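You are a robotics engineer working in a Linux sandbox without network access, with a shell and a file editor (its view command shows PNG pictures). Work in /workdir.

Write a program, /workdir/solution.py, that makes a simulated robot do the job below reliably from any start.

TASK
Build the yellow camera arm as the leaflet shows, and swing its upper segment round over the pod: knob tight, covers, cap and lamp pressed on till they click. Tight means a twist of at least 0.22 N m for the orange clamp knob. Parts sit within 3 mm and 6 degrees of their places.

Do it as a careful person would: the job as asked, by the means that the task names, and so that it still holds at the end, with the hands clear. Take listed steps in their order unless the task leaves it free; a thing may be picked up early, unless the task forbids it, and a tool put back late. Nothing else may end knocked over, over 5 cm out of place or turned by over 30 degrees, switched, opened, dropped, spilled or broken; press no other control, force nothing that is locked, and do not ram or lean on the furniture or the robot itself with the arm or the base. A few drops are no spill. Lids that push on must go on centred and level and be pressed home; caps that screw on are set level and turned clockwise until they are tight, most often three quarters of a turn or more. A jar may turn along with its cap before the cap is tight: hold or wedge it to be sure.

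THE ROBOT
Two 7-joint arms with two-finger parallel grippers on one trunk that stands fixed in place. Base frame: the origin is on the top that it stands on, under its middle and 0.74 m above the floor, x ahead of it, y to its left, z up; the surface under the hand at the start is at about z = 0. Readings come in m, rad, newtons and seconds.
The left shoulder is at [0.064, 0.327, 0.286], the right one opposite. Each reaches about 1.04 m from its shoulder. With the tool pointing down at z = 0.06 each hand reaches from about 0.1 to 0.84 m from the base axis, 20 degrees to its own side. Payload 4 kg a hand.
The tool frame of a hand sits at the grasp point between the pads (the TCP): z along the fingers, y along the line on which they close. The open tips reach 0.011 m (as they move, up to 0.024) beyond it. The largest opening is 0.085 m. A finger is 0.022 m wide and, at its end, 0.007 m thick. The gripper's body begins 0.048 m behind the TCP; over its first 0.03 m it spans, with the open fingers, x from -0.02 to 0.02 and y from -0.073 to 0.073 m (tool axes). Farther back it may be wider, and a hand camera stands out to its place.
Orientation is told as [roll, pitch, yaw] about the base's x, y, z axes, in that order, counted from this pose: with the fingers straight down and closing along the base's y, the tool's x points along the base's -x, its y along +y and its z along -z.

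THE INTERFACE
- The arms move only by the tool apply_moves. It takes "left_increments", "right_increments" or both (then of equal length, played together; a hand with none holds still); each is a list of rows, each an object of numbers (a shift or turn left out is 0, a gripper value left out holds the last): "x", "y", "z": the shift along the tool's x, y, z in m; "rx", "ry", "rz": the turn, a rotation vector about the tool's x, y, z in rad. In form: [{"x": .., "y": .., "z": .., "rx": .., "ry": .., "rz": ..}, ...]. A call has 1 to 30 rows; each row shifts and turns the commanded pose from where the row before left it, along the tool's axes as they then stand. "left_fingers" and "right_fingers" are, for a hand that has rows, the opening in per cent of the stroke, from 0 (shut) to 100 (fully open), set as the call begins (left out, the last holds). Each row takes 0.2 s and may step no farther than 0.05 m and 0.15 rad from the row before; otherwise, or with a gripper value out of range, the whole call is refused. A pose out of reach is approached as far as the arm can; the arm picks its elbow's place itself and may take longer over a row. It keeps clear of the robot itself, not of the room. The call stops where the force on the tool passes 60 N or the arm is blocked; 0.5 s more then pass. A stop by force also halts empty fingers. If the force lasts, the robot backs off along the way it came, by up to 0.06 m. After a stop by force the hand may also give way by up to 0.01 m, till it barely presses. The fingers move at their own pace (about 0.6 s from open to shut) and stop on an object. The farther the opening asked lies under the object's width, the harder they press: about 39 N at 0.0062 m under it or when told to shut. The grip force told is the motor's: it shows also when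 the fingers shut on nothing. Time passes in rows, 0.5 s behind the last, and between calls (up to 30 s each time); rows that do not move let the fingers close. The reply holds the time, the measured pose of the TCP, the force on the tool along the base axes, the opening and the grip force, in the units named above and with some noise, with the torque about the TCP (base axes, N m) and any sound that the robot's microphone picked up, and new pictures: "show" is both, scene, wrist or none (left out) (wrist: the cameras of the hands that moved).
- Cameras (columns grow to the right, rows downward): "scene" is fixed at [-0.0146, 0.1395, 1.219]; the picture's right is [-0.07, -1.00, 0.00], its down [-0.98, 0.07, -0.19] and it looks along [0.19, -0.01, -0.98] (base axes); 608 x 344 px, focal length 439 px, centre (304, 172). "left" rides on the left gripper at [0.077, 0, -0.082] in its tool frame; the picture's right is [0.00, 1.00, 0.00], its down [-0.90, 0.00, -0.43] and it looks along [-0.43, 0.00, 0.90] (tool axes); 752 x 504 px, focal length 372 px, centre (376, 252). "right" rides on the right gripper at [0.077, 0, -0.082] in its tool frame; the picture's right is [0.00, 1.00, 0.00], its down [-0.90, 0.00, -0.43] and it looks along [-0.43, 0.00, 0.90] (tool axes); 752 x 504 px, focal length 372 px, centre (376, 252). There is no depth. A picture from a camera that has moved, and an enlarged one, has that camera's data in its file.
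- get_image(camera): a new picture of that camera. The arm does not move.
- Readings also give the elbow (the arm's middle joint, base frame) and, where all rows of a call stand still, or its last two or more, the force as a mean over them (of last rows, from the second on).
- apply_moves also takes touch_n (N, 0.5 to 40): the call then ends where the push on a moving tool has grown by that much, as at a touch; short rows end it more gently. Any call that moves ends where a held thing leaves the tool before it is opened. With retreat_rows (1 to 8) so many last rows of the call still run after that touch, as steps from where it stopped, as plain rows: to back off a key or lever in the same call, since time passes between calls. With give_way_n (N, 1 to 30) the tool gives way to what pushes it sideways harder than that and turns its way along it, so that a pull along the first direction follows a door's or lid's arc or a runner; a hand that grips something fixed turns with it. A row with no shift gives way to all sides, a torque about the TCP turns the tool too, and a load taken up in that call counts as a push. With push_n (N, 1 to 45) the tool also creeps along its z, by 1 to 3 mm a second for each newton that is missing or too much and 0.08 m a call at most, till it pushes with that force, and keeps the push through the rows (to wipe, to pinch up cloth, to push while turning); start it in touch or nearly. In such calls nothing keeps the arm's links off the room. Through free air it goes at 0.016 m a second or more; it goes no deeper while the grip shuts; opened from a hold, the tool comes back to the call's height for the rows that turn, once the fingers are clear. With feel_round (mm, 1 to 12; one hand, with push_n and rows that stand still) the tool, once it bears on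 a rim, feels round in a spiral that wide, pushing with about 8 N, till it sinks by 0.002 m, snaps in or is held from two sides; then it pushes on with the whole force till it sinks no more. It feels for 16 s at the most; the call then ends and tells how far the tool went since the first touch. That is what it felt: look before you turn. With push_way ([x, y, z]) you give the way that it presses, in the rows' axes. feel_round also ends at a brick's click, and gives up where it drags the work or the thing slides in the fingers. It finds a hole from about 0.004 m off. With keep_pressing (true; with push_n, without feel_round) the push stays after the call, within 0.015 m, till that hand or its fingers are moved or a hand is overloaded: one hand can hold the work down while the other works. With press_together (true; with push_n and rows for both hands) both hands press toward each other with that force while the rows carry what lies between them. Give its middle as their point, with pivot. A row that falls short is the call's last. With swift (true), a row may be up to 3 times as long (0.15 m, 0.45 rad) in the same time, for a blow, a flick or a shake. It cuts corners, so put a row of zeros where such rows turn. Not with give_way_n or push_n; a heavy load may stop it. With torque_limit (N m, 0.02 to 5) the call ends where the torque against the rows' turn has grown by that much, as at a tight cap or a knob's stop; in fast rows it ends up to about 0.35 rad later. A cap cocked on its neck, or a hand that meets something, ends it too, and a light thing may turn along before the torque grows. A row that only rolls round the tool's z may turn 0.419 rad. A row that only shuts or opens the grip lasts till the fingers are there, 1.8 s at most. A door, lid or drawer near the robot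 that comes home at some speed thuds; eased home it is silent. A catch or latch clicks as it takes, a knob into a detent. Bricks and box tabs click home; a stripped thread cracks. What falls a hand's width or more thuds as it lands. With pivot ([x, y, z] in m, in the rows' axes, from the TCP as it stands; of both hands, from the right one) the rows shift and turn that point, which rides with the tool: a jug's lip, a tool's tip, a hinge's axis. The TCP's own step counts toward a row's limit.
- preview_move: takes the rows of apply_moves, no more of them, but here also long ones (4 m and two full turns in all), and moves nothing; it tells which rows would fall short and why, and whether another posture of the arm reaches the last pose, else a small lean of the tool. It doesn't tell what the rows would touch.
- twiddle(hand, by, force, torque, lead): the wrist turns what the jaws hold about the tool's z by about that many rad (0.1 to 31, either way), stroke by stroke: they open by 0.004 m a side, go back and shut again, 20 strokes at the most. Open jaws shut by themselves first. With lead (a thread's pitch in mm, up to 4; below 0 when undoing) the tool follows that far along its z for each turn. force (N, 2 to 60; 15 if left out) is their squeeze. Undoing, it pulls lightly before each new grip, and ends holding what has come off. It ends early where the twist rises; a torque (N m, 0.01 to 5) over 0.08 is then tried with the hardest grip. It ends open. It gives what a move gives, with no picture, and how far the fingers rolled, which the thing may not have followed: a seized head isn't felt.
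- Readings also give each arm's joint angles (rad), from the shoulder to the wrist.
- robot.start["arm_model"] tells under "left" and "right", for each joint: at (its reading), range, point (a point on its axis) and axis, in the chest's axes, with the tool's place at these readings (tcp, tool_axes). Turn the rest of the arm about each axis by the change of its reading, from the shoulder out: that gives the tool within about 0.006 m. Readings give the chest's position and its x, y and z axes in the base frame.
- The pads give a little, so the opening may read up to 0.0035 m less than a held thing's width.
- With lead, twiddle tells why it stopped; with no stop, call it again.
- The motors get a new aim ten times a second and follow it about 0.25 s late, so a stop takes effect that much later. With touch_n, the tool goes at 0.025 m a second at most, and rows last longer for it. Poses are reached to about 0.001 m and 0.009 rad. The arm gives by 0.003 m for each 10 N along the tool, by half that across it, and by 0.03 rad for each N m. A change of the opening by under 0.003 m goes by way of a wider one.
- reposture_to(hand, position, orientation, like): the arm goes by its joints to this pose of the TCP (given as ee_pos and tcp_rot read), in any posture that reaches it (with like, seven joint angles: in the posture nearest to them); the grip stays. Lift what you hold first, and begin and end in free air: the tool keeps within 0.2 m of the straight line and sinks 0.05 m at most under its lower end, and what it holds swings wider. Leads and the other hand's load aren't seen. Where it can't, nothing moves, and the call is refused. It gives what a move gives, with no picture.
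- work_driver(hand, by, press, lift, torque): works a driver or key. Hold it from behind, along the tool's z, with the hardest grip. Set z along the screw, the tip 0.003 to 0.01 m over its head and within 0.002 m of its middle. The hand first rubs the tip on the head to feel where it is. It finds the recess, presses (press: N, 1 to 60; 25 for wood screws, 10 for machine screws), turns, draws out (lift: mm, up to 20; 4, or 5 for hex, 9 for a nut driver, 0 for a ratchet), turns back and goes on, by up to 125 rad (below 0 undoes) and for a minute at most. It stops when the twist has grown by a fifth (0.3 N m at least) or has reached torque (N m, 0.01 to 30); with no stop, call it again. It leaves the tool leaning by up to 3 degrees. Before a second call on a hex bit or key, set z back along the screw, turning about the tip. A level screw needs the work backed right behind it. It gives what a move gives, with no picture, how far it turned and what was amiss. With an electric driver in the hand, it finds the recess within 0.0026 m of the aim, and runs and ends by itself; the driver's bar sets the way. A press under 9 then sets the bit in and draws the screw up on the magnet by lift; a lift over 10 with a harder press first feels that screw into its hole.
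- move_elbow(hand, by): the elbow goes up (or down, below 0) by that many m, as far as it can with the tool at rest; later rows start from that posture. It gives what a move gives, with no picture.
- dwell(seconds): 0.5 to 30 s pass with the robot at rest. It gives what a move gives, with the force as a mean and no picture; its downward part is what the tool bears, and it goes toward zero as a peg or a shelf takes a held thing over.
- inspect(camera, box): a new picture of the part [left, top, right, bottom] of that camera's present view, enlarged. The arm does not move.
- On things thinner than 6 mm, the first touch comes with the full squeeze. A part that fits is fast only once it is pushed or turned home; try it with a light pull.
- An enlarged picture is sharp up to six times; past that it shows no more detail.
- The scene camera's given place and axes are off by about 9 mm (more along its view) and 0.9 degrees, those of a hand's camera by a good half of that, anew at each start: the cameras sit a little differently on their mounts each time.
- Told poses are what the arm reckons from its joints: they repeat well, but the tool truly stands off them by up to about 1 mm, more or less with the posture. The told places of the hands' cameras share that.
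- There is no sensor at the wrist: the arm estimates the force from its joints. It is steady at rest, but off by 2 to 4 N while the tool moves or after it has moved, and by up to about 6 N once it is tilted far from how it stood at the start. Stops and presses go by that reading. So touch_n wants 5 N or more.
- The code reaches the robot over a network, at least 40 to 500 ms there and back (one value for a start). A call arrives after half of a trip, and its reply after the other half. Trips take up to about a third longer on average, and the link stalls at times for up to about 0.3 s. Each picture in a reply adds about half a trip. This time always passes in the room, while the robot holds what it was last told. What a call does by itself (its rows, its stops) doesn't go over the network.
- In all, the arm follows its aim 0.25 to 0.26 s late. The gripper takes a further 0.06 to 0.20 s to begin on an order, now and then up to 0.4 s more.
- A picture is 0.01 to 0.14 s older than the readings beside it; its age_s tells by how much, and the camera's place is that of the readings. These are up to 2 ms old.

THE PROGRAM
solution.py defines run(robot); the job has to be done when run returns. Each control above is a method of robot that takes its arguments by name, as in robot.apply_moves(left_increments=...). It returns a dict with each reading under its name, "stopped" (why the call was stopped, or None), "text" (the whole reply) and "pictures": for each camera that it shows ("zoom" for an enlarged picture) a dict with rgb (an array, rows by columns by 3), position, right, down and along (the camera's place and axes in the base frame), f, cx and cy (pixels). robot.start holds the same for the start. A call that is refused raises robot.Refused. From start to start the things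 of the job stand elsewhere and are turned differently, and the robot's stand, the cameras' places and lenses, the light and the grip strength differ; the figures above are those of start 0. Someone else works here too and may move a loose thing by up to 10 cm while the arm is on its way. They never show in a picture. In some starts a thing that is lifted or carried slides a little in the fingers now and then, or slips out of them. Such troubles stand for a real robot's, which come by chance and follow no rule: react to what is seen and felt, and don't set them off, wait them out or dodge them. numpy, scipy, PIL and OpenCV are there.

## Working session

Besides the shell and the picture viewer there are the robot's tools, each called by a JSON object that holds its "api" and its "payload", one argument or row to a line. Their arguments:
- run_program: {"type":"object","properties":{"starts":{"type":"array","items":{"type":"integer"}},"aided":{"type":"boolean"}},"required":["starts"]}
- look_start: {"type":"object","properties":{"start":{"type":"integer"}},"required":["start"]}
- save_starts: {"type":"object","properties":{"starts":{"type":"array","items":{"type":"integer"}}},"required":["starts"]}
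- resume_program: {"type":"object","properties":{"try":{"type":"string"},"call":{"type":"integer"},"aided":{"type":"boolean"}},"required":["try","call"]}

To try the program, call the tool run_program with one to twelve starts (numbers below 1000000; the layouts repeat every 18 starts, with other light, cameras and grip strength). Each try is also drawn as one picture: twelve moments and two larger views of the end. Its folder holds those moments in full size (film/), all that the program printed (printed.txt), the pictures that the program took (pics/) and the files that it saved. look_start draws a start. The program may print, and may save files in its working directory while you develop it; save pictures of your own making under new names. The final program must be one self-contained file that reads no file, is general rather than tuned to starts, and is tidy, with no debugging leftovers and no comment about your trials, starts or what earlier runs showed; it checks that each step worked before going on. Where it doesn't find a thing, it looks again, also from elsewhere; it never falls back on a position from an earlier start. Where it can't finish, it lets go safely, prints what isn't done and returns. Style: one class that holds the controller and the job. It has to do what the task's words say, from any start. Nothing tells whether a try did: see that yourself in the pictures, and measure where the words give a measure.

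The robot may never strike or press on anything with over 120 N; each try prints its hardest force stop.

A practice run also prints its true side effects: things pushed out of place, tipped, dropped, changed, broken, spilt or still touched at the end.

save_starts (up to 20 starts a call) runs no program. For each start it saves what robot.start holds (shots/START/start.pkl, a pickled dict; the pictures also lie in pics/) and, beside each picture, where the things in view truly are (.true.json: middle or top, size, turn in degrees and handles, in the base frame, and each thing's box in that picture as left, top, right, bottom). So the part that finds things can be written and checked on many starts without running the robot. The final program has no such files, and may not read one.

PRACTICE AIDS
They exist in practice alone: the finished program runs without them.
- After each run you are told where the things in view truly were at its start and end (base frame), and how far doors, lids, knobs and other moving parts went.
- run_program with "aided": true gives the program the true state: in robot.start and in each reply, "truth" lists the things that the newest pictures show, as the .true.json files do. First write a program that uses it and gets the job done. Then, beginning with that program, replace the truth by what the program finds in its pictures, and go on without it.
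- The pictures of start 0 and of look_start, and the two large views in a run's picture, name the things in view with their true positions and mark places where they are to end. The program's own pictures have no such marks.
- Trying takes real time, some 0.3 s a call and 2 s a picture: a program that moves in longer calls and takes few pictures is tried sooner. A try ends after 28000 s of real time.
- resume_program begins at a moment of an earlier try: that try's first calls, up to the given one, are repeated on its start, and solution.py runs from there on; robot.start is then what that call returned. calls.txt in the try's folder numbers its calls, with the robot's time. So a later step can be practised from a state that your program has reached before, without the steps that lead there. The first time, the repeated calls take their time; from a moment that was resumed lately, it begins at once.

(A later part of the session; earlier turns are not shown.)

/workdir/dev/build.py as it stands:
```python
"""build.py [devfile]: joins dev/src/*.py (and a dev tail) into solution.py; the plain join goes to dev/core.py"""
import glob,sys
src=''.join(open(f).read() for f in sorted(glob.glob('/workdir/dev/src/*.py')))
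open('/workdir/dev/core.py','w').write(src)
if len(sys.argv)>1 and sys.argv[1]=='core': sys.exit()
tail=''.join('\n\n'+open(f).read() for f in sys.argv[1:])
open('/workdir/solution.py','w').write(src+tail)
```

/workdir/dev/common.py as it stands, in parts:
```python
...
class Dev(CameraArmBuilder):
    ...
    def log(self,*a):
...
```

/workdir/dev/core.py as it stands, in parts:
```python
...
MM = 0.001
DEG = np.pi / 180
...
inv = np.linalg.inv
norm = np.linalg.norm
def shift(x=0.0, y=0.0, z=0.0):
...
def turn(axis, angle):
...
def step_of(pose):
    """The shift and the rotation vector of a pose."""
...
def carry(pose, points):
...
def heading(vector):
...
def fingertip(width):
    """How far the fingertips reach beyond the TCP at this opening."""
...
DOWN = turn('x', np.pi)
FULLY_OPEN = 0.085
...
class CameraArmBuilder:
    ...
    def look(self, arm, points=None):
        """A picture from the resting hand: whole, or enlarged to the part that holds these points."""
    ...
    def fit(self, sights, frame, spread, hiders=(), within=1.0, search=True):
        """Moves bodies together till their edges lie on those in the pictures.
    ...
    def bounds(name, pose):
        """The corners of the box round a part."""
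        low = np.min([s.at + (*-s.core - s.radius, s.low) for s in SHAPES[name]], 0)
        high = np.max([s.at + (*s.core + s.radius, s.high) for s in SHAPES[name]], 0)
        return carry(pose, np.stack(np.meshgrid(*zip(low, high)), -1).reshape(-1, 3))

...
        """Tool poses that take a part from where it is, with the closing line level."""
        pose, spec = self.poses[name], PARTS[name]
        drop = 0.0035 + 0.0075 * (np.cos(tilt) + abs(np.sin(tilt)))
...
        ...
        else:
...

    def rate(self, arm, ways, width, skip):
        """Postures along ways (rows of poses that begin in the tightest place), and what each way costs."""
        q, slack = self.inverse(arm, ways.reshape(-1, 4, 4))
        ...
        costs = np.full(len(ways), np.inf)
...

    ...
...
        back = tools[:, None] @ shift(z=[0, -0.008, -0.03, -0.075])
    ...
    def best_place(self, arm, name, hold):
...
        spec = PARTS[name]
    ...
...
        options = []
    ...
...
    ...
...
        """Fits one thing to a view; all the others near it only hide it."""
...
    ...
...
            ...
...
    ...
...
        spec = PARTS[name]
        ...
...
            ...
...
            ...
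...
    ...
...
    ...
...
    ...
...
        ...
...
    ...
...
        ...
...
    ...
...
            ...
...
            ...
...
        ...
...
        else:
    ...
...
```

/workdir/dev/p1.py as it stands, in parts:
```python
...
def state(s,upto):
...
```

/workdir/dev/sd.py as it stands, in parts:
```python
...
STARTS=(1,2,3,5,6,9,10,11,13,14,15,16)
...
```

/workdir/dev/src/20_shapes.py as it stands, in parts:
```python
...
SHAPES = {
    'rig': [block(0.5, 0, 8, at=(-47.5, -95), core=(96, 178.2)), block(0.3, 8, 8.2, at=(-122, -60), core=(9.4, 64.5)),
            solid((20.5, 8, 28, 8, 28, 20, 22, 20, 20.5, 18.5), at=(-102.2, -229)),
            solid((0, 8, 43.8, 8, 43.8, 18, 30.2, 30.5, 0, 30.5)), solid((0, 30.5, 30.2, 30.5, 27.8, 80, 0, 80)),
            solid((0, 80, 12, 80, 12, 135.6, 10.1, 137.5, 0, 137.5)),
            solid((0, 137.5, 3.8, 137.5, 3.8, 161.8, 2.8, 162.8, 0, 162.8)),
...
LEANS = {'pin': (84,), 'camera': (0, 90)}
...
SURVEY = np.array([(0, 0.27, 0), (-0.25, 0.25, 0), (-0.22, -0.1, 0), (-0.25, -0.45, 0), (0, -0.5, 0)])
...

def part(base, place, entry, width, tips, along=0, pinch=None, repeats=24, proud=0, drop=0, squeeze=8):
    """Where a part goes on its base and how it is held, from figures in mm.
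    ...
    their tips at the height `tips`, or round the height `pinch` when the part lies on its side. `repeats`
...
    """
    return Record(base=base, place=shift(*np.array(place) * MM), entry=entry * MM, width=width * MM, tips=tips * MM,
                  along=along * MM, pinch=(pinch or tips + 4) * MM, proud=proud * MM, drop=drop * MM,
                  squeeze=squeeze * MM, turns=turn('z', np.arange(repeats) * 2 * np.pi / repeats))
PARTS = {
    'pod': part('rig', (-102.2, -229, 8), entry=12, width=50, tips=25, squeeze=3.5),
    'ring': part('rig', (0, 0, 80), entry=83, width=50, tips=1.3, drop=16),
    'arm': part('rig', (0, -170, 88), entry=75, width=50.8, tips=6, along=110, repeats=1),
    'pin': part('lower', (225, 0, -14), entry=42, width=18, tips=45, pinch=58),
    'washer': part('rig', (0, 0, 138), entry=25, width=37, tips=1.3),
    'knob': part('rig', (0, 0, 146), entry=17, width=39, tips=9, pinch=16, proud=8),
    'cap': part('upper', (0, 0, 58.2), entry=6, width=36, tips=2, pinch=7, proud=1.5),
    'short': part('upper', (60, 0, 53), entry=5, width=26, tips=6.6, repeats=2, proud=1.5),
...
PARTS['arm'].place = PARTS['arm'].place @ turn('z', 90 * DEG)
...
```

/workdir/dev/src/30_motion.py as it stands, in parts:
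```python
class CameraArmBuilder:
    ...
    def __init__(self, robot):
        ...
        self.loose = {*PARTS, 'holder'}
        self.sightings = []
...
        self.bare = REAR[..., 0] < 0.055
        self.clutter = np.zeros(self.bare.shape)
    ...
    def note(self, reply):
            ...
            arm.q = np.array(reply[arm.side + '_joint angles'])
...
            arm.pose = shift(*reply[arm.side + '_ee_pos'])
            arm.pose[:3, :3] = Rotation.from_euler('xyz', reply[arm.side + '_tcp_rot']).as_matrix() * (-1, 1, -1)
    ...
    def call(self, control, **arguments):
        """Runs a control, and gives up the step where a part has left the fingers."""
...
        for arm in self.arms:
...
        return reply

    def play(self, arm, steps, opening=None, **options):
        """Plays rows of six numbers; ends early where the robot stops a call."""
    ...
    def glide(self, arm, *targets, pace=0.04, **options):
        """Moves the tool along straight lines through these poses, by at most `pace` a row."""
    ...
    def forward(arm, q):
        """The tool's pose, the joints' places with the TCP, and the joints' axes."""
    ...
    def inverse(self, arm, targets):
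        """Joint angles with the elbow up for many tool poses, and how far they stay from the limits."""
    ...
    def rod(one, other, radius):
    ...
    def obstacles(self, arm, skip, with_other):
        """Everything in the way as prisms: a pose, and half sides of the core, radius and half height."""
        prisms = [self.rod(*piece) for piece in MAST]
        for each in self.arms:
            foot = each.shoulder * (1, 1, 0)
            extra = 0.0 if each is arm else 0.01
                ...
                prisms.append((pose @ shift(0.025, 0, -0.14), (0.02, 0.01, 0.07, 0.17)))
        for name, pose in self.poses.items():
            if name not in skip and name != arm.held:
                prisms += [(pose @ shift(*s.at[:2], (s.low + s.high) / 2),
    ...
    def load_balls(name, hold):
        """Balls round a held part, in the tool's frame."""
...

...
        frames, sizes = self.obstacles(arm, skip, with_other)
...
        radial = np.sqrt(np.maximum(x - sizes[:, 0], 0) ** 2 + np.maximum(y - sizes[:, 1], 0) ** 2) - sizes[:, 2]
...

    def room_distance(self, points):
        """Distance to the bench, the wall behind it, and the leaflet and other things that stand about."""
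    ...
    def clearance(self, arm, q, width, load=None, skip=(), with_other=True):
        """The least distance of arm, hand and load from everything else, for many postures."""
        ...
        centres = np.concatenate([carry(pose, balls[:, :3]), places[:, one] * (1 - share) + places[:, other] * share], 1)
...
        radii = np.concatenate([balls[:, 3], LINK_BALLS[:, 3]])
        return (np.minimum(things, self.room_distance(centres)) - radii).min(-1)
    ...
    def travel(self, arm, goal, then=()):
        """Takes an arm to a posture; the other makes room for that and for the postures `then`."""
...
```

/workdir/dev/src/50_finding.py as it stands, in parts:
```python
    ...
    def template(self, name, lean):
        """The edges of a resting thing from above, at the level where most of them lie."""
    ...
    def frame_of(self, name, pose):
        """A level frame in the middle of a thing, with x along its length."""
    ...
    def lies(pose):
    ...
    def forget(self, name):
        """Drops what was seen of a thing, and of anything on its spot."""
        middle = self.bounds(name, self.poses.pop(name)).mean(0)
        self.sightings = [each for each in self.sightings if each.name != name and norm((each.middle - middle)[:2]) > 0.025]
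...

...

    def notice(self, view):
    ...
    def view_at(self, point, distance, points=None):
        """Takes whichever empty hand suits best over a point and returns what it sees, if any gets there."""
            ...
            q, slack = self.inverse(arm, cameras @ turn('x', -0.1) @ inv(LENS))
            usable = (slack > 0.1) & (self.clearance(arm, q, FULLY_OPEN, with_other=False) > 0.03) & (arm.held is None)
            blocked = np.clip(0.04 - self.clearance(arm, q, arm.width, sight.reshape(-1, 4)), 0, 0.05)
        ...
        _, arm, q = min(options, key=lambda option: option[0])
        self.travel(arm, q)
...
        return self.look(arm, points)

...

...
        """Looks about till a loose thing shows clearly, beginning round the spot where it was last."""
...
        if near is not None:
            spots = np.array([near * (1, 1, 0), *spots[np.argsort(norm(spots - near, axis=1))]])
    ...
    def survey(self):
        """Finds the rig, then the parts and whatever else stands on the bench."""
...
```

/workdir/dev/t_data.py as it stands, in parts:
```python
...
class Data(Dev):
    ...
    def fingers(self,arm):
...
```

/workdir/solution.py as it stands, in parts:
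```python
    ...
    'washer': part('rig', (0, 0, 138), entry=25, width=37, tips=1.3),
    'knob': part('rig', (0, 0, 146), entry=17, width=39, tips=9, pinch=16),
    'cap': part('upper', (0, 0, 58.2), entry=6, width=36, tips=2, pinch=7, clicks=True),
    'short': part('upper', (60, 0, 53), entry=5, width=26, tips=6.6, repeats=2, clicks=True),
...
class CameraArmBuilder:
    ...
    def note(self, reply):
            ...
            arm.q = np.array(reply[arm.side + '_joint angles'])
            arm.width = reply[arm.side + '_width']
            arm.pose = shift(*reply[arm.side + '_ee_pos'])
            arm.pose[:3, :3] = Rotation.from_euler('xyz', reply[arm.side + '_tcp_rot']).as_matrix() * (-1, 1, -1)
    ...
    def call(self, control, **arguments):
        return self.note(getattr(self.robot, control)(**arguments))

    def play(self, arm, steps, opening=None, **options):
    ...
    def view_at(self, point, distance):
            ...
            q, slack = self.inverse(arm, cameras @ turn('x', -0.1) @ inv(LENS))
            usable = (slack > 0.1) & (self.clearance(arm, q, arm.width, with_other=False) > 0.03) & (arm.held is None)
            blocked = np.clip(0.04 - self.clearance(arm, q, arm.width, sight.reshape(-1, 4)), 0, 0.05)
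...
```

View /workdir/dev/t.png

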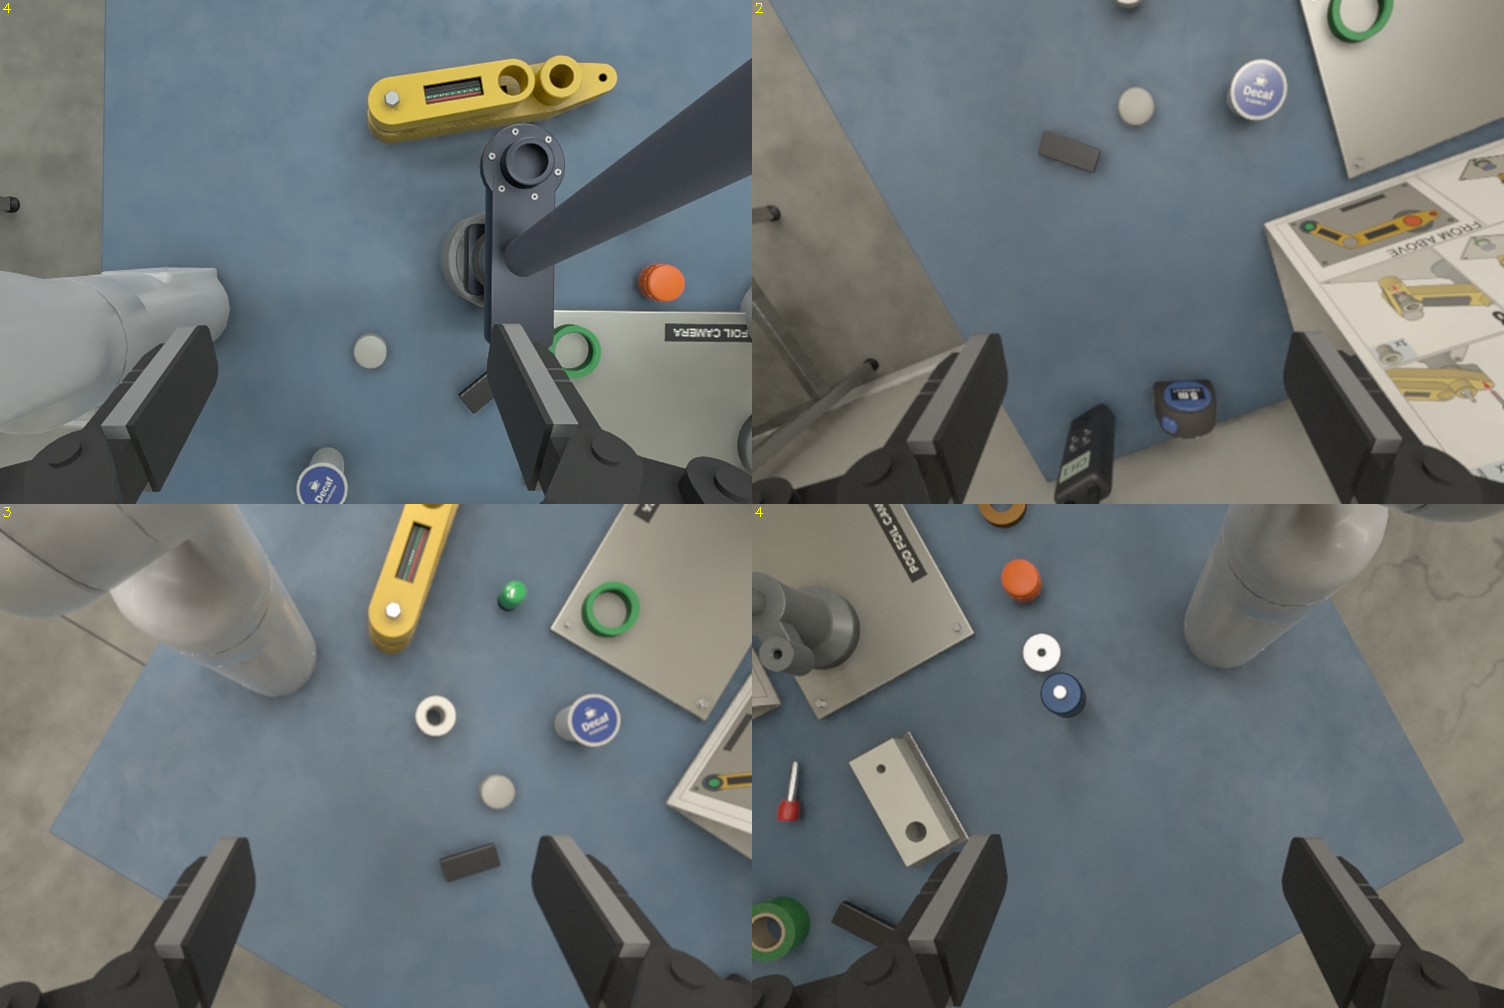

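```bash
cd /workdir/dev; python3 - <<'E'
p='src/30_motion.py'; s=open(p).read()
s=s.replace("""            arm.width = reply[arm.side + '_width']
""","""            arm.width, arm.grip = reply[arm.side + '_width'], reply[arm.side + '_gripper_force']
""")
s=s.replace("""        return self.note(getattr(self.robot, control)(**arguments))
""","""        \"\"\"Runs a control, and gives up the step where a part has left the fingers.\"\"\"
        reply = self.note(getattr(self.robot, control)(**arguments))
        self.heard += str(reply.get('heard', ''))
        for arm in self.arms:
            if arm.held and (arm.grip < 1 or arm.width < PARTS[arm.held].width - 0.007):
                name, arm.held = arm.held, None
                self.poses[name] = arm.pose @ arm.hold
                self.lose(name)
                raise RuntimeError(f'the {name} slipped out of the fingers')
        return reply
""")
s=s.replace("""        self.sightings = []
""","""        self.sightings = []
        self.last_seen = {}
        self.heard = ''
""")
open(p,'w').write(s)

p='src/50_finding.py'; s=open(p).read()
s=s.replace('''        self.sightings = [each for each in self.sightings if each.name != name and norm((each.middle - middle)[:2]) > 0.025]
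''','''        self.sightings = [each for each in self.sightings if each.name != name and norm((each.middle - middle)[:2]) > 0.025]
        self.last_seen[name] = middle
        self.loose.discard(name)

    def lose(self, name):
        self.forget(name)
        self.loose.add(name)
''')
s=s.replace('''    def search(self, name, near=None):''','''    def search(self, name):''')
s=s.replace('''        spots = carry(self.poses['rig'], SURVEY)
        if near is not None:''','''        spots, near = carry(self.poses['rig'], SURVEY), self.last_seen.get(name)
        if near is not None:''')
s=s.replace("(self.clearance(arm, q, arm.width, with_other=False) > 0.03) & (arm.held is None)","(self.clearance(arm, q, FULLY_OPEN, with_other=False) > 0.03) & (arm.held is None)")
s=s.replace("""        self.travel(arm, q)
        return self.look(arm, points)""","""        self.travel(arm, q)
        if arm.width < FULLY_OPEN - 0.005:
            self.set_fingers(arm, FULLY_OPEN)
        return self.look(arm, points)""")
open(p,'w').write(s)

p='src/20_shapes.py'; s=open(p).read()
s=s.replace("drop=0, squeeze=8):","proud=0, drop=0, squeeze=8):").replace("clicks=False, proud","proud")
s=s.replace("""    tells in how many turns about its axis it fits. It is let go `drop` above its place, and the fingers are
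    told to shut to `squeeze` under its width.
""","""    tells in how many turns about its axis it fits. It stands `proud` of its place till it is pressed or screwed
    home, or is let go `drop` above it. The fingers are told to shut to `squeeze` under its width.
""")
s=s.replace("clicks=clicks, drop","proud=proud * MM, drop").replace("clicks=True","proud=1.5").replace("tips=9, pinch=16)","tips=9, pinch=16, proud=8)")
s+="""CLICKING = ('cap', 'short', 'long', 'lamp')
SWING = 120 * DEG
TILTS = np.array([0, 15, -15, 30, -30, 45, -40]) * DEG
"""
open(p,'w').write(s)
E
cat > src/60_handling.py <<'E'

    # ---- Choosing grasps

    @staticmethod
    def bounds(name, pose):
        """The corners of the box round a part."""
        low = np.min([s.at + (*-s.core - s.radius, s.low) for s in SHAPES[name]], 0)
        high = np.max([s.at + (*s.core + s.radius, s.high) for s in SHAPES[name]], 0)
        return carry(pose, np.stack(np.meshgrid(*zip(low, high)), -1).reshape(-1, 3))

    def grasps(self, name, tilt, direct):
        """Tool poses that take a part from where it is, with the closing line level."""
        pose, spec = self.poses[name], PARTS[name]
        drop = 0.0035 + 0.0075 * (np.cos(tilt) + abs(np.sin(tilt)))
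        if self.lies(pose):
            middles = carry(pose, np.array([0, 0, spec.pinch]))
            middles[:, 2] += max(0, 0.0015 + drop - spec.width / 2)
            yaws = heading(pose[:, 2]) + np.array([0, np.pi])
        else:
            places = np.unique(spec.along * np.array([1] if direct else [1, 0.75, 0.5, 0.25]))
            middles = (pose @ shift(places, 0, spec.tips))[:, :3, 3] + (0, 0, drop)
            yaws = heading(pose[:, 0]) + np.linspace(0, 2 * np.pi, max(len(spec.turns), 2 - direct), endpoint=False)
        tools = turn('z', yaws) @ DOWN @ turn('y', tilt) @ shift(z=0.011 - fingertip(spec.width))
        return (shift(*middles.T)[:, None] @ tools).reshape(-1, 4, 4)

    def rate(self, arm, ways, width, skip):
        """Postures along ways (rows of poses that begin in the tightest place), and what each way costs."""
        q, slack = self.inverse(arm, ways.reshape(-1, 4, 4))
        q, slack = q.reshape(*ways.shape[:2], 7), slack.reshape(ways.shape[:2]).min(1)
        costs = np.full(len(ways), np.inf)
        usable = (slack > 0.06) & (abs(np.diff(q, axis=1)).max((1, 2)) < 1.2)
        if usable.any():
            clear = self.clearance(arm, q[usable].reshape(-1, 7), width, skip=skip, with_other=False)
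            clear = clear.reshape(-1, ways.shape[1])
            tight = np.clip(1 - clear[:, 1:].min(1) / 0.009, 0, None)
            costs[usable] = np.where(clear.min(1) > -0.0003, 6 * tight ** 2 + 8 * np.maximum(0.22 - slack[usable], 0), np.inf)
        return q, costs + 0.15 * norm(q[:, -1] - arm.q, axis=1)

    @staticmethod
    def cheapest(options):
        return min((option for option in options if option.cost < np.inf), key=lambda option: option.cost, default=None)

    @staticmethod
    def pick_ways(tools):
        """For each grasp the poses back along the fingers to where the hand looks, and the one that lifts."""
        back = tools[:, None] @ shift(z=[0, -0.008, -0.03, -0.075])
        return np.concatenate([back, shift(z=0.06) @ tools[:, None]], 1)

    def best_place(self, arm, name, hold):
        """The cheapest way down to a part's place; it ends above, drawn back for the camera to see past the part."""
        spec = PARTS[name]
        tools = shift(z=spec.drop) @ self.poses[spec.base] @ spec.place @ spec.turns @ inv(hold)
        ways = shift(z=np.array([0, 0, 0.5, 1, 1]) * (spec.entry - spec.drop) + (0, 0.008, 0.004, 0.01, 0.035)) @ tools[:, None]
        ways[:, -1] = ways[:, -1] @ shift(-0.02)
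        q, costs = self.rate(arm, ways, spec.width + 0.008, {name})
        costs += 3 * (1 + tools[:, 2, 2])
        return Record(cost=costs.min(), way=ways[costs.argmin()], q=q[costs.argmin()])

    def plan(self, name, direct):
        """The cheapest way for a hand to take a part: `direct` to its place, or just away from where it is."""
        options = []
        for tilt in TILTS[:1 if direct and name == 'knob' else None]:
            ways = self.pick_ways(self.grasps(name, tilt, direct))
            for arm in self.arms:
                q, costs = self.rate(arm, ways, PARTS[name].width + 0.014, {name})
                for i in np.argsort(costs)[:1 if len(ways) > 2 else 2]:
                    cost = costs[i] + 2 * abs(tilt)
                    if cost < min([np.inf] + [option.cost for option in options]):
                        cost += self.best_place(arm, name, inv(ways[i, 0]) @ self.poses[name]).cost if direct else 0
                        options.append(Record(arm=arm, way=ways[i], q=q[i], cost=cost))
        return self.cheapest(options)

    def free_spot(self, arm):
        """A way to set the held part down on the mat, if possible such that it can be taken to its place next."""
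        name, count = arm.held, 400
        rests = np.array([self.template(name, lean).rest for lean in self.random.choice(LEANS.get(name, (0,)), count)])
        spots = self.poses['rig'] @ shift(*self.random.uniform((-0.36, -0.55), (0, 0.35), (count, 2)).T)
        poses = spots @ turn('z', self.random.uniform(-np.pi, np.pi, count)) @ rests
        if not SHAPES[name][0].core.any():
            up = (arm.pose @ arm.hold)[2]
            poses = poses @ turn('z', np.where(abs(poses[:, 2, 2]) < 0.7, heading(poses[:, 2]) - heading(arm.hold[0] * up[2] - arm.hold[2]), 0))
        ways = self.pick_ways(poses @ inv(arm.hold))
        q, costs = self.rate(arm, ways, PARTS[name].width + 0.014, ())
        balls = self.load_balls(name, np.eye(4))
        room = (self.thing_distance(arm, carry(poses, balls[:, :3]), (), False) - balls[:, 3]).min(1)
        costs = np.where(room > 0.03, costs + 3 * (1 + ways[:, 0, 2, 2]), np.inf)
        options = []
        for i in np.argsort(costs)[:8]:
            self.poses[name] = poses[i]
            onward = self.plan(name, True)
            options.append(Record(way=ways[i], q=q[i], cost=costs[i] + (onward.cost if onward else 20)))
        del self.poses[name]
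        return self.cheapest(options)

    # ---- Handling parts

    def set_fingers(self, arm, opening):
        return self.play(arm, [np.zeros(6)], opening=opening)

    def refit(self, view, name, pose, spread, frame=None, within=1.0):
        """Fits one thing to a view; all the others near it only hide it."""
        frame = self.frame_of(name, pose) if frame is None else frame
        others = {**self.poses, **{arm.held: arm.pose @ arm.hold for arm in self.arms if arm.held}}
        hiders = [(SHAPES[other], at) for other, at in others.items() if other != name and norm(at[:3, 3] - frame[:3, 3]) < 0.3]
        found = self.fit([(view, [(SHAPES[name], pose)])], frame, spread, hiders, within)
        found.pose = found.move @ pose
        return found

    def confirm(self, view, name, spread):
        """Corrects the pose of a loose part from a close view, and returns the correction."""
        found = self.refit(view, name, self.poses[name], spread)
        if found.support < 0.45:
            self.lose(name)
            raise RuntimeError(f'the {name} is not where it was seen')
        self.poses[name] = found.pose
        return found.move

    def fetch(self, name):
        """Finds a loose part and takes it; returns the arm and whether it can go on to the part's place."""
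        spec = PARTS[name]
        self.search(name)
        if name not in self.poses:
            raise RuntimeError(f'the {name} is not in sight')
        corners = self.bounds(name, self.poses[name])
        spread = (0.003, 0.003, 0, 0, 0, 0.03 * (len(spec.turns) < 3))
        if self.lies(self.poses[name]):
            view = self.view_at(corners.mean(0), 0.24, corners)
            spread = (0.003, 0.003, 0.003, 0, 0.06, 0.05)
            if view is not None:
                self.confirm(view, name, spread)
                spread = (0.001, 0.001, 0.003, 0, 0.06, 0.02)
        direct = self.plan(name, True)
        plan = direct or self.plan(name, False)
        if plan is None:
            self.lose(name)
            raise RuntimeError(f'no hand can get at the {name}')
        arm = plan.arm
        self.set_fingers(arm, spec.width + 0.014)
        self.travel(arm, plan.q[3], plan.q)
        tool = self.confirm(self.look(arm, corners), name, spread) @ plan.way[0]
        self.glide(arm, tool @ shift(z=-0.02))
        self.glide(arm, tool, pace=0.006, touch_n=8)
        if norm(arm.pose[:3, 3] - tool[:3, 3]) < 0.004:
            self.set_fingers(arm, spec.width - spec.squeeze)
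        if arm.grip < 1 or abs(arm.width - spec.width) > 0.004:
            self.set_fingers(arm, spec.width + 0.014)
            self.glide(arm, plan.way[3], pace=0.02)
            self.lose(name)
            raise RuntimeError(f'the fingers missed the {name}')
        arm.held, arm.hold = name, inv(arm.pose) @ self.poses[name]
        arm.hold[1, 3] -= carry(arm.hold, np.array([spec.along, 0, spec.pinch]))[0, 1]
        self.forget(name)
        self.glide(arm, shift(z=0.06) @ arm.pose, pace=0.02)
        return arm, direct is not None

    def check_hold(self, arm, view):
        """Measures how the held part sits in the fingers; returns how far that is from what was thought."""
        pose, pads = arm.pose @ arm.hold, arm.pose @ shift(z=0.012)
        found = self.refit(view, arm.held, pose, (0.0015, 0.0007, 0.001, 0.004, 0.03, 0.004), pads)
        if found.support < 0.55:
            wide = self.refit(view, arm.held, pose, (0.005, 0.0007, 0.005, 0, 0.15, 0), pads)
            wide = self.refit(view, arm.held, wide.pose, (0.0015, 0.0007, 0.002, 0.004, 0.04, 0.004), pads)
            found = wide if wide.support > found.support + 0.08 else found
        arm.hold = inv(arm.pose) @ found.pose
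        return norm(self.bounds(arm.held, found.pose) - self.bounds(arm.held, pose), axis=1).max()

    def let_go(self, arm, then):
        """Opens the fingers and draws the hand up and on to a pose; the part is taken to stay as it is."""
        name, arm.held = arm.held, None
        self.poses[name] = arm.pose @ arm.hold
        self.set_fingers(arm, PARTS[name].width + 0.01)
        self.glide(arm, shift(z=0.025) @ arm.pose, then, pace=0.015)

    def set_down(self, arm):
        """Puts the held part on a free spot of the mat."""
        name = arm.held
        self.check_hold(arm, self.look(arm, self.bounds(name, arm.pose @ arm.hold)))
        spot = self.free_spot(arm)
        if spot is None:
            raise RuntimeError(f'there is no spot to set the {name} down')
        self.travel(arm, spot.q[-1], spot.q)
        self.glide(arm, shift(z=0.015) @ spot.way[0], pace=0.02)
        self.glide(arm, shift(z=-0.002) @ spot.way[0], pace=0.003, touch_n=6)
        self.let_go(arm, spot.way[-1])
        self.lose(name)

    def push(self, arm, force, **options):
        return self.play(arm, [np.zeros(6)] * 8, push_n=force, push_way=(-arm.pose[2, :3]).tolist(), **options)

    def seat(self, arm, tool):
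        """Lowers the held part till the tool has this pose, by feel if need be; tells whether it went in."""
        name, spec = arm.held, PARTS[arm.held]
        entry, self.heard = spec.entry - spec.drop, ''
        self.glide(arm, shift(z=entry + 0.015) @ tool, shift(z=entry + 0.006) @ tool, pace=0.015)
        self.glide(arm, shift(z=0 if spec.drop else -0.003) @ tool, pace=0.003, touch_n=10)
        depth = tool[2, 3] + spec.proud + 0.002
        if arm.pose[2, 3] > depth:
            self.push(arm, 15, feel_round=3)
        if name not in CLICKING:
            return arm.pose[2, 3] < depth + 0.001
        for options in ({}, {'feel_round': 2}, {}):
            if 'snap' not in self.heard:
                self.push(arm, 25, **options)
        return 'snap' in self.heard

    def put(self, arm):
        """Takes the held part over its place, measures both there, and puts it in."""
        name, spec = arm.held, PARTS[arm.held]
        for _ in range(3):
            place = self.best_place(arm, name, arm.hold)
            if place.cost == np.inf:
                raise RuntimeError(f'the {name} sits badly in the fingers')
            self.travel(arm, place.q[-1], place.q)
            goal = shift(z=-spec.drop) @ place.way[0] @ arm.hold
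            mouth = shift(*carry(goal, np.array([0.17 * (name == 'arm'), 0, spec.entry]))[0])
            view = self.look(arm, np.vstack([self.bounds(name, arm.pose @ arm.hold), self.bounds(name, goal), mouth[:3, 3]]))
            if self.check_hold(arm, view) < 0.006:
                break
        base = self.refit(view, spec.base, self.poses[spec.base], (0.002, 0.002, 0.0007, 0, 0, 0.003), mouth, 0.07)
        if base.support > 0.4:
            self.poses[spec.base], goal = base.pose, base.move @ goal
        if not self.seat(arm, shift(z=spec.drop) @ goal @ inv(arm.hold)):
            self.glide(arm, shift(z=place.way[-1, 2, 3] - arm.pose[2, 3]) @ arm.pose, pace=0.01)
            raise RuntimeError(f'the {name} did not go in')
        if name == 'knob':
            self.tighten(arm)
        self.let_go(arm, place.way[-1])
        self.poses[name] = goal
        found = self.refit(self.look(arm, self.bounds(name, goal)), name, goal, (0.001, 0.001, 0.003, 0, 0, 0.01 * (len(spec.turns) < 3)))
        if found.support < 0.4 or abs(found.step[2]) > 0.004:
            print(f'the {name} does not show in its place')
        else:
            self.poses[name] = shift(z=-found.step[2]) @ found.pose

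    def tighten(self, arm):
        """Screws the knob down till it bears the twist."""
        name, arm.held = arm.held, None
        for _ in range(5):
            reply = self.call('twiddle', hand=arm.side, by=15, force=20, torque=0.32, lead=1.25)
            if reply['stopped']:
                break
        arm.held = name
E
cat > src/70_job.py <<'E'

    # ---- The job

    def mount(self, name):
        """Gets one part into its place, trying anew after each trouble."""
        tries_in_hand = 0
        for _ in range(8):
            try:
                arm = next((arm for arm in self.arms if arm.held), None)
                direct = tries_in_hand < 2
                if arm is None:
                    (arm, direct), tries_in_hand = self.fetch(name), 0
                if direct:
                    tries_in_hand += 1
                    return self.put(arm)
                self.set_down(arm)
            except RuntimeError as trouble:
                print(f'{trouble}; trying again')
        raise RuntimeError(f'the {name} could not be put in its place')

    def swing_way(self):
        """Poses of the upper segment from where it is to its stop, and back about the post till the head is over the pod."""
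        upper, post = self.poses['upper'], shift(*self.poses['rig'][:3, 3])
        angle = (heading(upper[:, 0]) - heading(post[:, 3] - upper[:, 3]) + 1) % (2 * np.pi) - 1
        swung = upper @ turn('z', SWING - angle)
        head, pod = (inv(post) @ pose for pose in (swung @ PARTS['sleeve'].place, self.poses['pod']))
        back = (heading(pod[:, 3]) - heading(head[:, 3]) + np.pi) % (2 * np.pi) - np.pi
        arc = upper @ turn('z', np.linspace(0, SWING + 2 * DEG - angle, 25))
        return np.array([*arc, post @ turn('z', back) @ inv(post) @ swung]), angle, back

    def swing(self):
        """Swings the upper segment round by its free end, and again for as long as a look shows it off."""
        for _ in range(6):
            way, options = self.swing_way()[0], []
            grips = np.array([shift(x, 0, 0.0405 + 0.011 * (np.cos(tilt) + abs(np.sin(tilt)))) @ turn('z', yaw) @ DOWN @ turn('y', tilt)
                              @ shift(z=-0.011) for x in (0.1, 0.07) for yaw in (0, np.pi) for tilt in TILTS[:5]])
            for arm, last in ((arm, last) for arm in self.arms for last in (26, 13)):
                ways = way[:last:4] @ grips[:, None]
                ways = np.concatenate([ways[:, :1], shift(z=0.06) @ ways[:, :1], ways[:, 1:], shift(z=0.06) @ ways[:, -1:]], 1)
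                q, costs = self.rate(arm, ways, 0.056, {'upper'})
                costs += 6 * (1 + grips[:, 2, 2]) - 20 * grips[:, 0, 3] - 0.3 * last
                options.append(Record(arm=arm, last=last, cost=costs.min(), q=q[costs.argmin()], grip=grips[costs.argmin()]))
            plan = self.cheapest(options)
            if plan is None:
                break
            arm = plan.arm
            self.set_fingers(arm, 0.056)
            self.travel(arm, plan.q[1], plan.q)
            upper = self.poses['upper']
            found = self.refit(self.look(arm, self.bounds('upper', upper)), 'upper', upper, (0.003, 0.003, 0, 0, 0, 0.03))
            self.poses['upper'] = found.pose
            way, angle, back = self.swing_way()
            self.poses['lower'] = found.pose @ turn('z', -angle)
            self.log('SWING %.2f %.2f' % (angle / DEG, back / DEG))
            if found.support < 0.4:
                continue
            if angle > SWING - 1.5 * DEG and abs(back) < 0.4 * DEG:
                return
            self.glide(arm, way[0] @ plan.grip, pace=0.015)
            self.set_fingers(arm, 0.036)
            self.glide(arm, *way[1:plan.last][::1 if angle < SWING - 10 * DEG else 8] @ plan.grip)
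            self.poses['upper'] = way[plan.last - 1]
            self.set_fingers(arm, 0.056)
            self.glide(arm, shift(z=0.06) @ arm.pose, pace=0.02)
        raise RuntimeError('the upper segment does not stand over the pod')

    def build(self):
        self.survey()
        for name in PARTS:
            self.mount(name)
            if name == 'arm':
                self.poses['lower'] = self.poses['upper'] = self.poses.pop('arm')
            if name == 'pin':
                self.swing()
E
python3 - <<'E'
p='/workdir/dev/src/30_motion.py'; s=open(p).read()
a=s.index("        frames, sizes = self.obstacles(arm, skip, with_other)"); b=s.index("        radii = np.concatenate")
s=s[:a]+"        things = self.thing_distance(arm, centres, skip, with_other)\n"+s[b:]
s=s.replace('''    def room_distance''','''    def thing_distance(self, arm, points, skip, with_other):
        """Distance to the robot itself and to the things that are known."""
        frames, sizes = self.obstacles(arm, skip, with_other)
        x, y, z = (abs(points.astype('f4') @ frames[:, i, :3].T + frames[:, i, 3]) for i in range(3))
        radial = np.sqrt(np.maximum(x - sizes[:, 0], 0) ** 2 + np.maximum(y - sizes[:, 1], 0) ** 2) - sizes[:, 2]
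        return np.sqrt((np.maximum(radial, 0) ** 2 + np.maximum(z - sizes[:, 3], 0) ** 2).min(-1))

    def room_distance''')
open(p,'w').write(s)
E
python3 build.py core
cat > p2.py <<'E'
from p1 import *
for s in STARTS:
  o=[]
  for n in PARTS:
    b=state(s,n); p=b.plan(n,True)
    if p is None:
        p=b.plan(n,False)
        if p is None: o.append(n+' NOPICK'); continue
        a=p.arm; a.held=n; a.hold=inv(p.way[0])@b.poses.pop(n); a.pose=p.way[-1]; a.q=p.q[-1]; t=time.time(); f=b.free_spot(a)
        o.append('%s relay %s %.1f -> %s %.1fs'%(n,a.side,p.cost,f and (round(f.cost,1),np.round(step_of(f.way[0])[:3],2),np.round(f.way[0][2,:3],2)),time.time()-t))
    elif p.cost>4: o.append('%s %.1f'%(n,p.cost))
  print(s,o)
E
python3 p2.py
```

```text
1 ['pin relay left 1.0 -> (np.float64(3.2), array([ 0.33, -0.21,  0.03]), array([-0.26, -0.  , -0.97])) 0.9s']
2 ['pin 4.1']
3 ['pin 4.0', 'knob relay right 1.0 -> (np.float64(0.5), array([0.14, 0.12, 0.03]), array([-0.26,  0.  , -0.97])) 0.2s']
5 ['arm relay right 4.8 -> None 0.3s', 'pin 7.2', 'knob relay right 2.0 -> (np.float64(20.5), array([-0.15, -0.12,  0.03]), array([-0.26,  0.  , -0.97])) 0.1s']
6 ['pin relay right 0.9 -> (np.float64(3.0), array([0.13, 0.13, 0.03]), array([-0.26, -0.  , -0.97])) 0.8s']
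9 []
10 ['pin 6.1']
11 ['arm relay left 0.5 -> (np.float64(0.8), array([ 0.19, -0.09,  0.03]), array([ 0.,  0., -1.])) 0.3s', 'pin 5.5']
13 ['pin 5.6']
14 ['knob 6.6']
15 ['knob relay right 0.1 -> (np.float64(0.9), array([ 0.43, -0.13,  0.03]), array([-0.,  0., -1.])) 0.3s']
16 ['knob relay left 0.8 -> (np.float64(0.4), array([ 0.14, -0.15,  0.03]), array([-0.26,  0.  , -0.97])) 0.2s']
```

```bash
cd /workdir/dev; python3 - <<'E'
p='src/30_motion.py'; s=open(p).read()
a=s.index("        for each in self.arms:\n            foot"); b=s.index("        for name, pose in self.poses.items():\n            if name not in skip")
s=s[:a]+'''        prisms += [self.rod(each.shoulder * (1, 1, 0), each.shoulder + (0, 0, 0.055), 0.058) for each in self.arms]
        prisms.append(self.rod(arm.shoulder - (0, 0, 0.055), arm.shoulder + (0, 0, 0.06), 0.085))
        if with_other:
            other = self.other(arm)
            pose, places, axes = self.forward(other, other.q)
            prisms += [self.rod(other.shoulder - 0.08 * axes[1], other.shoulder + 0.08 * axes[1], 0.058)]
            prisms += [self.rod(places[1] + 0.15 * (places[3] - places[1]), places[3], 0.065), self.rod(places[3], places[5], 0.07)]
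            prisms += [self.rod(places[i] - (0, 0, 0.08), places[i] + (0, 0, 0.08), 0.085) for i in (3, 5)]
            prisms.append((pose @ shift(0.025, 0, -0.14), (0.02, 0.01, 0.07, 0.17)))
'''+s[b:]
open(p,'w').write(s)
p='src/60_handling.py'; s=open(p).read()
a=s.index("        poses = spots @ turn('z', self.random"); b=s.index("        ways = self.pick_ways(poses @ inv(arm.hold))")
s=s[:a]+"        poses = spots @ turn('z', self.random.uniform(-np.pi, np.pi, count)) @ rests @ turn('z', -heading(arm.hold[2]))\n"+s[b:]
s=s.replace("""        ways = self.pick_ways(poses @ inv(arm.hold))
        q, costs = self.rate(arm, ways, PARTS[name].width + 0.014, ())
        balls = self.load_balls(name, np.eye(4))
        room = (self.thing_distance(arm, carry(poses, balls[:, :3]), (), False) - balls[:, 3]).min(1)
        costs = np.where(room > 0.03, costs + 3 * (1 + ways[:, 0, 2, 2]), np.inf)
""","""        balls = self.load_balls(name, np.eye(4))
        room = (self.thing_distance(arm, carry(poses, balls[:, :3]), (), False) - balls[:, 3]).min(1)
        poses = poses[room > 0.025][:400]
        ways = self.pick_ways(poses @ inv(arm.hold))
        q, costs = self.rate(arm, ways, PARTS[name].width + 0.014, ())
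        costs += 3 * (1 + ways[:, 0, 2, 2])
""").replace("name, count = arm.held, 400","name, count = arm.held, 3000").replace("uniform((-0.36, -0.55), (0, 0.35)","uniform((-0.38, -0.6), (0, 0.4)")
s=s.replace("np.argsort(costs)[:8]:\n            self.poses","np.argsort(costs)[:12]:\n            self.poses")
open(p,'w').write(s)
E
python3 build.py core; python3 p2.py; python3 - <<'E'
from p1 import *
b=state(5,'knob'); print(b.poses['rig'][:3,3]); 
hold=inv(shift(0,0,0.02)@DOWN@shift(z=0.011-fingertip(0.039)))
for arm in b.arms:
    w=b.poses['rig']@PARTS['knob'].place@PARTS['knob'].turns@inv(hold); q,sl=b.inverse(arm,w); print(arm.side,sl,b.clearance(arm,q,0.047,skip={'knob'},with_other=False)*1000, q[:,6],sep='\n')
print(b.arms[0].limits)
E
```

```text
1 ['pin relay left 1.0 -> (np.float64(3.1), array([ 0.35, -0.05,  0.03]), array([-0.26,  0.  , -0.97])) 1.3s']
2 []
3 ['knob relay right 1.0 -> (np.float64(0.3), array([0.15, 0.16, 0.03]), array([ 0.26,  0.  , -0.97])) 0.3s']
5 ['arm relay right 4.8 -> (np.float64(1.2), array([-0.27, -0.05,  0.03]), array([-0.,  0., -1.])) 0.5s', 'pin 5.5']
6 ['pin relay right 0.9 -> (np.float64(2.8), array([0.32, 0.27, 0.03]), array([-0.26,  0.  , -0.97])) 1.0s']
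9 []
10 ['pin 4.0']
11 ['arm relay left 0.5 -> (np.float64(0.8), array([ 0.16, -0.2 ,  0.03]), array([ 0.,  0., -1.])) 0.5s', 'pin 5.5']
13 ['pin 5.6']
14 []
15 ['knob relay right 0.1 -> (np.float64(1.6), array([0.25, 0.04, 0.03]), array([-0.,  0., -1.])) 0.2s']
16 []
[0.2  0.32 0.  ]
left
[ 0.01  0.01  0.01  0.01  0.01  0.01  0.01  0.01  0.01  0.01  0.01  0.01 -0.02  0.01  0.01  0.01  0.01  0.01  0.01  0.01  0.01  0.01  0.01  0.01]
[ -7.18  -4.21   1.99   3.88  -7.08 -13.88 -15.08 -10.37 -19.23 -30.   -30.   -30.   -30.   -30.   -30.   -24.41 -10.3  -13.88 -15.08 -10.37  -0.84   5.15  -2.1   -6.44]
[-0.07 -0.33 -0.59 -0.85 -1.12 -1.38 -1.64 -1.9  -2.16 -2.43 -2.69 -2.95  3.07  2.81  2.55  2.29  2.02  1.76  1.5   1.24  0.98  0.72  0.45  0.19]
right
[ 0.38  0.38  0.38  0.38  0.38  0.38  0.38  0.38  0.38  0.38  0.38  0.38  0.38  0.38  0.38  0.38  0.22 -0.05  0.13  0.38  0.38  0.38  0.38  0.38]
[ 12.24  12.24  12.24  12.24  12.24  12.24  11.92  12.24   7.77  -3.83  -9.21 -18.08 -20.73 -10.67  -6.84   2.59  12.24  12.24  11.92  12.24  12.24  12.24  12.24  12.24]
[-1.35 -1.09 -0.83 -0.57 -0.3  -0.04  0.22  0.48  0.74  1.01  1.27  1.53  1.79  2.05  2.31  2.58  2.84  3.1  -2.92 -2.66 -2.4  -2.14 -1.87 -1.61]
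[[-3.05  3.05]
 [-2.2   2.2 ]
 [-3.05  3.05]
 [ 0.03  2.53]
 [-3.05  3.05]
 [-2.04  2.04]
 [-3.05  3.05]]
```

```bash
cd /workdir; sed -n 138,148p runs/012_start0/calls.txt | cut -c1-200; cat > solution.py <<'E'
import numpy as np
def run(robot):
    print(robot.start['right_joint angles'], robot.start['time'])
    for by in (1.0,1.0,2.0,3.0,3.0):
        r=robot.twiddle(hand='right',by=by,force=20,torque=0.3,lead=1.25)
        known=('time','left_','right_','chest')
        print(by,r['time'],r['right_joint angles'][6],r['right_ee_pos'],r['right_width'],r['stopped'],[l for l in r['text'].split('\n') if not l.startswith(known)], [k for k in r if not k.startswith(known)])
        if r['stopped']: break
E
```

```text
138 234.2 s apply_moves
139 235.4 s dwell
140 235.6 s inspect
141 237.2 s apply_moves
142 239.7 s apply_moves
143 292.4 s twiddle
144 356.2 s twiddle
145 420.5 s twiddle
146 421.6 s apply_moves
147 422.7 s apply_moves
148 423.7 s apply_moves
```

{"api": "resume_program", "payload": {
  "try": "012_start0",
  "call": 145,
  "aided": true
}}

```text
start 0: the program ran to its end; ended at 455 s after 3 calls; force stops 0; side effects: none; picture: runs/014_start0/film.png
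truly, at the start (base frame, m): bronze thrust ring middle [0.153, 0.243, 0.004], turned 167.0 degrees; yellow jointed arm middle [0.322, -0.25, 0.025], turned -63.0 degrees; red locating pin middle [0.341, 0.431, 0.007], turned -141.0 degrees; test pod middle [0.412, -0.449, 0.022], turned -97.0 degrees; thick washer middle [0.437, 0.51, 0.004], turned -132.0 degrees; nylon sleeve middle [0.086, -0.172, 0.015], turned 97.0 degrees; round camera middle [0.166, 0.317, 0.044], turned 138.0 degrees; orange clamp knob middle [0.251, 0.262, 0.014], turned 94.0 degrees; long cable cover middle [0.267, 0.521, 0.007], turned -76.0 degrees; short cable cover middle [0.205, 0.036, 0.007], turned -1.0 degrees; grey elbow cap middle [0.253, 0.099, 0.008], turned -119.0 degrees; green signal lamp middle [0.191, -0.121, 0.013], turned 177.0 degrees; parts holder middle [0.455, 0.38, 0.013], turned -90.0 degrees; pen pot middle [0.675, 0.3, 0.049], turned -90.0 degrees; leaflet middle [0.624, -0.045, 0.133], turned -90.0 degrees; insulating tape middle [0.65, 0.43, 0.01], turned -90.0 degrees
truly, at the end (base frame, m): yellow jointed arm middle [0.45, 0.108, 0.113], turned -91.0 degrees; red locating pin middle [0.45, 0.225, 0.106], turned 25.0 degrees; test pod middle [0.347, -0.058, 0.03], turned -15.0 degrees; thick washer middle [0.45, 0.17, 0.142], turned 180.0 degrees; nylon sleeve middle [0.086, -0.172, 0.015], turned 97.0 degrees; round camera middle [0.166, 0.317, 0.044], turned 138.0 degrees; orange clamp knob middle [0.45, 0.17, 0.159], turned 19.0 degrees; long cable cover middle [0.267, 0.521, 0.007], turned -76.0 degrees; short cable cover middle [0.205, 0.036, 0.007], turned -1.0 degrees; grey elbow cap middle [0.253, 0.099, 0.008], turned -119.0 degrees; green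 signal lamp middle [0.191, -0.121, 0.013], turned 177.0 degrees; camera arm upper segment middle [0.41, -0.021, 0.137], turned to 120.1 degrees (shut 0.0, open 120.0); parts holder middle [0.455, 0.38, 0.013], turned -90.0 degrees; leaflet middle [0.624, -0.045, 0.133], turned -90.0 degrees; pen pot middle [0.675, 0.3, 0.049], turned -90.0 degrees; insulating tape middle [0.65, 0.43, 0.01], turned -90.0 degrees
truly, parts that move: camera arm upper segment turns from 0 (shut) to 120 (open) degrees: 0 at the start, 0 to 125.1 on the way, 120.1 at the end
[0.922, 0.929, -0.03, 0.803, 0.075, 1.45, -0.567] 421.4
1.0 427.9 -1.491 [0.45, 0.1708, 0.1793] 0.0568 None ['fingers rolled: 0.995', 'strokes: 1'] ['stopped', 'text', 'fingers rolled', 'strokes', 'truth', 'pictures']
1.0 434.4 -2.41 [0.4507, 0.171, 0.1797] 0.0564 None ['fingers rolled: 0.995', 'strokes: 1'] ['stopped', 'text', 'fingers rolled', 'strokes', 'truth', 'pictures']
2.0 454.5 -1.791 [0.4497, 0.1711, 0.1804] 0.0568 the twist at the wrist rose to the torque asked for ['fingers rolled: 0.297', 'strokes: 2', 'stopped: the twist at the wrist rose to the torque asked for'] ['stopped', 'text', 'fingers rolled', 'strokes', 'truth', 'pictures']
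```

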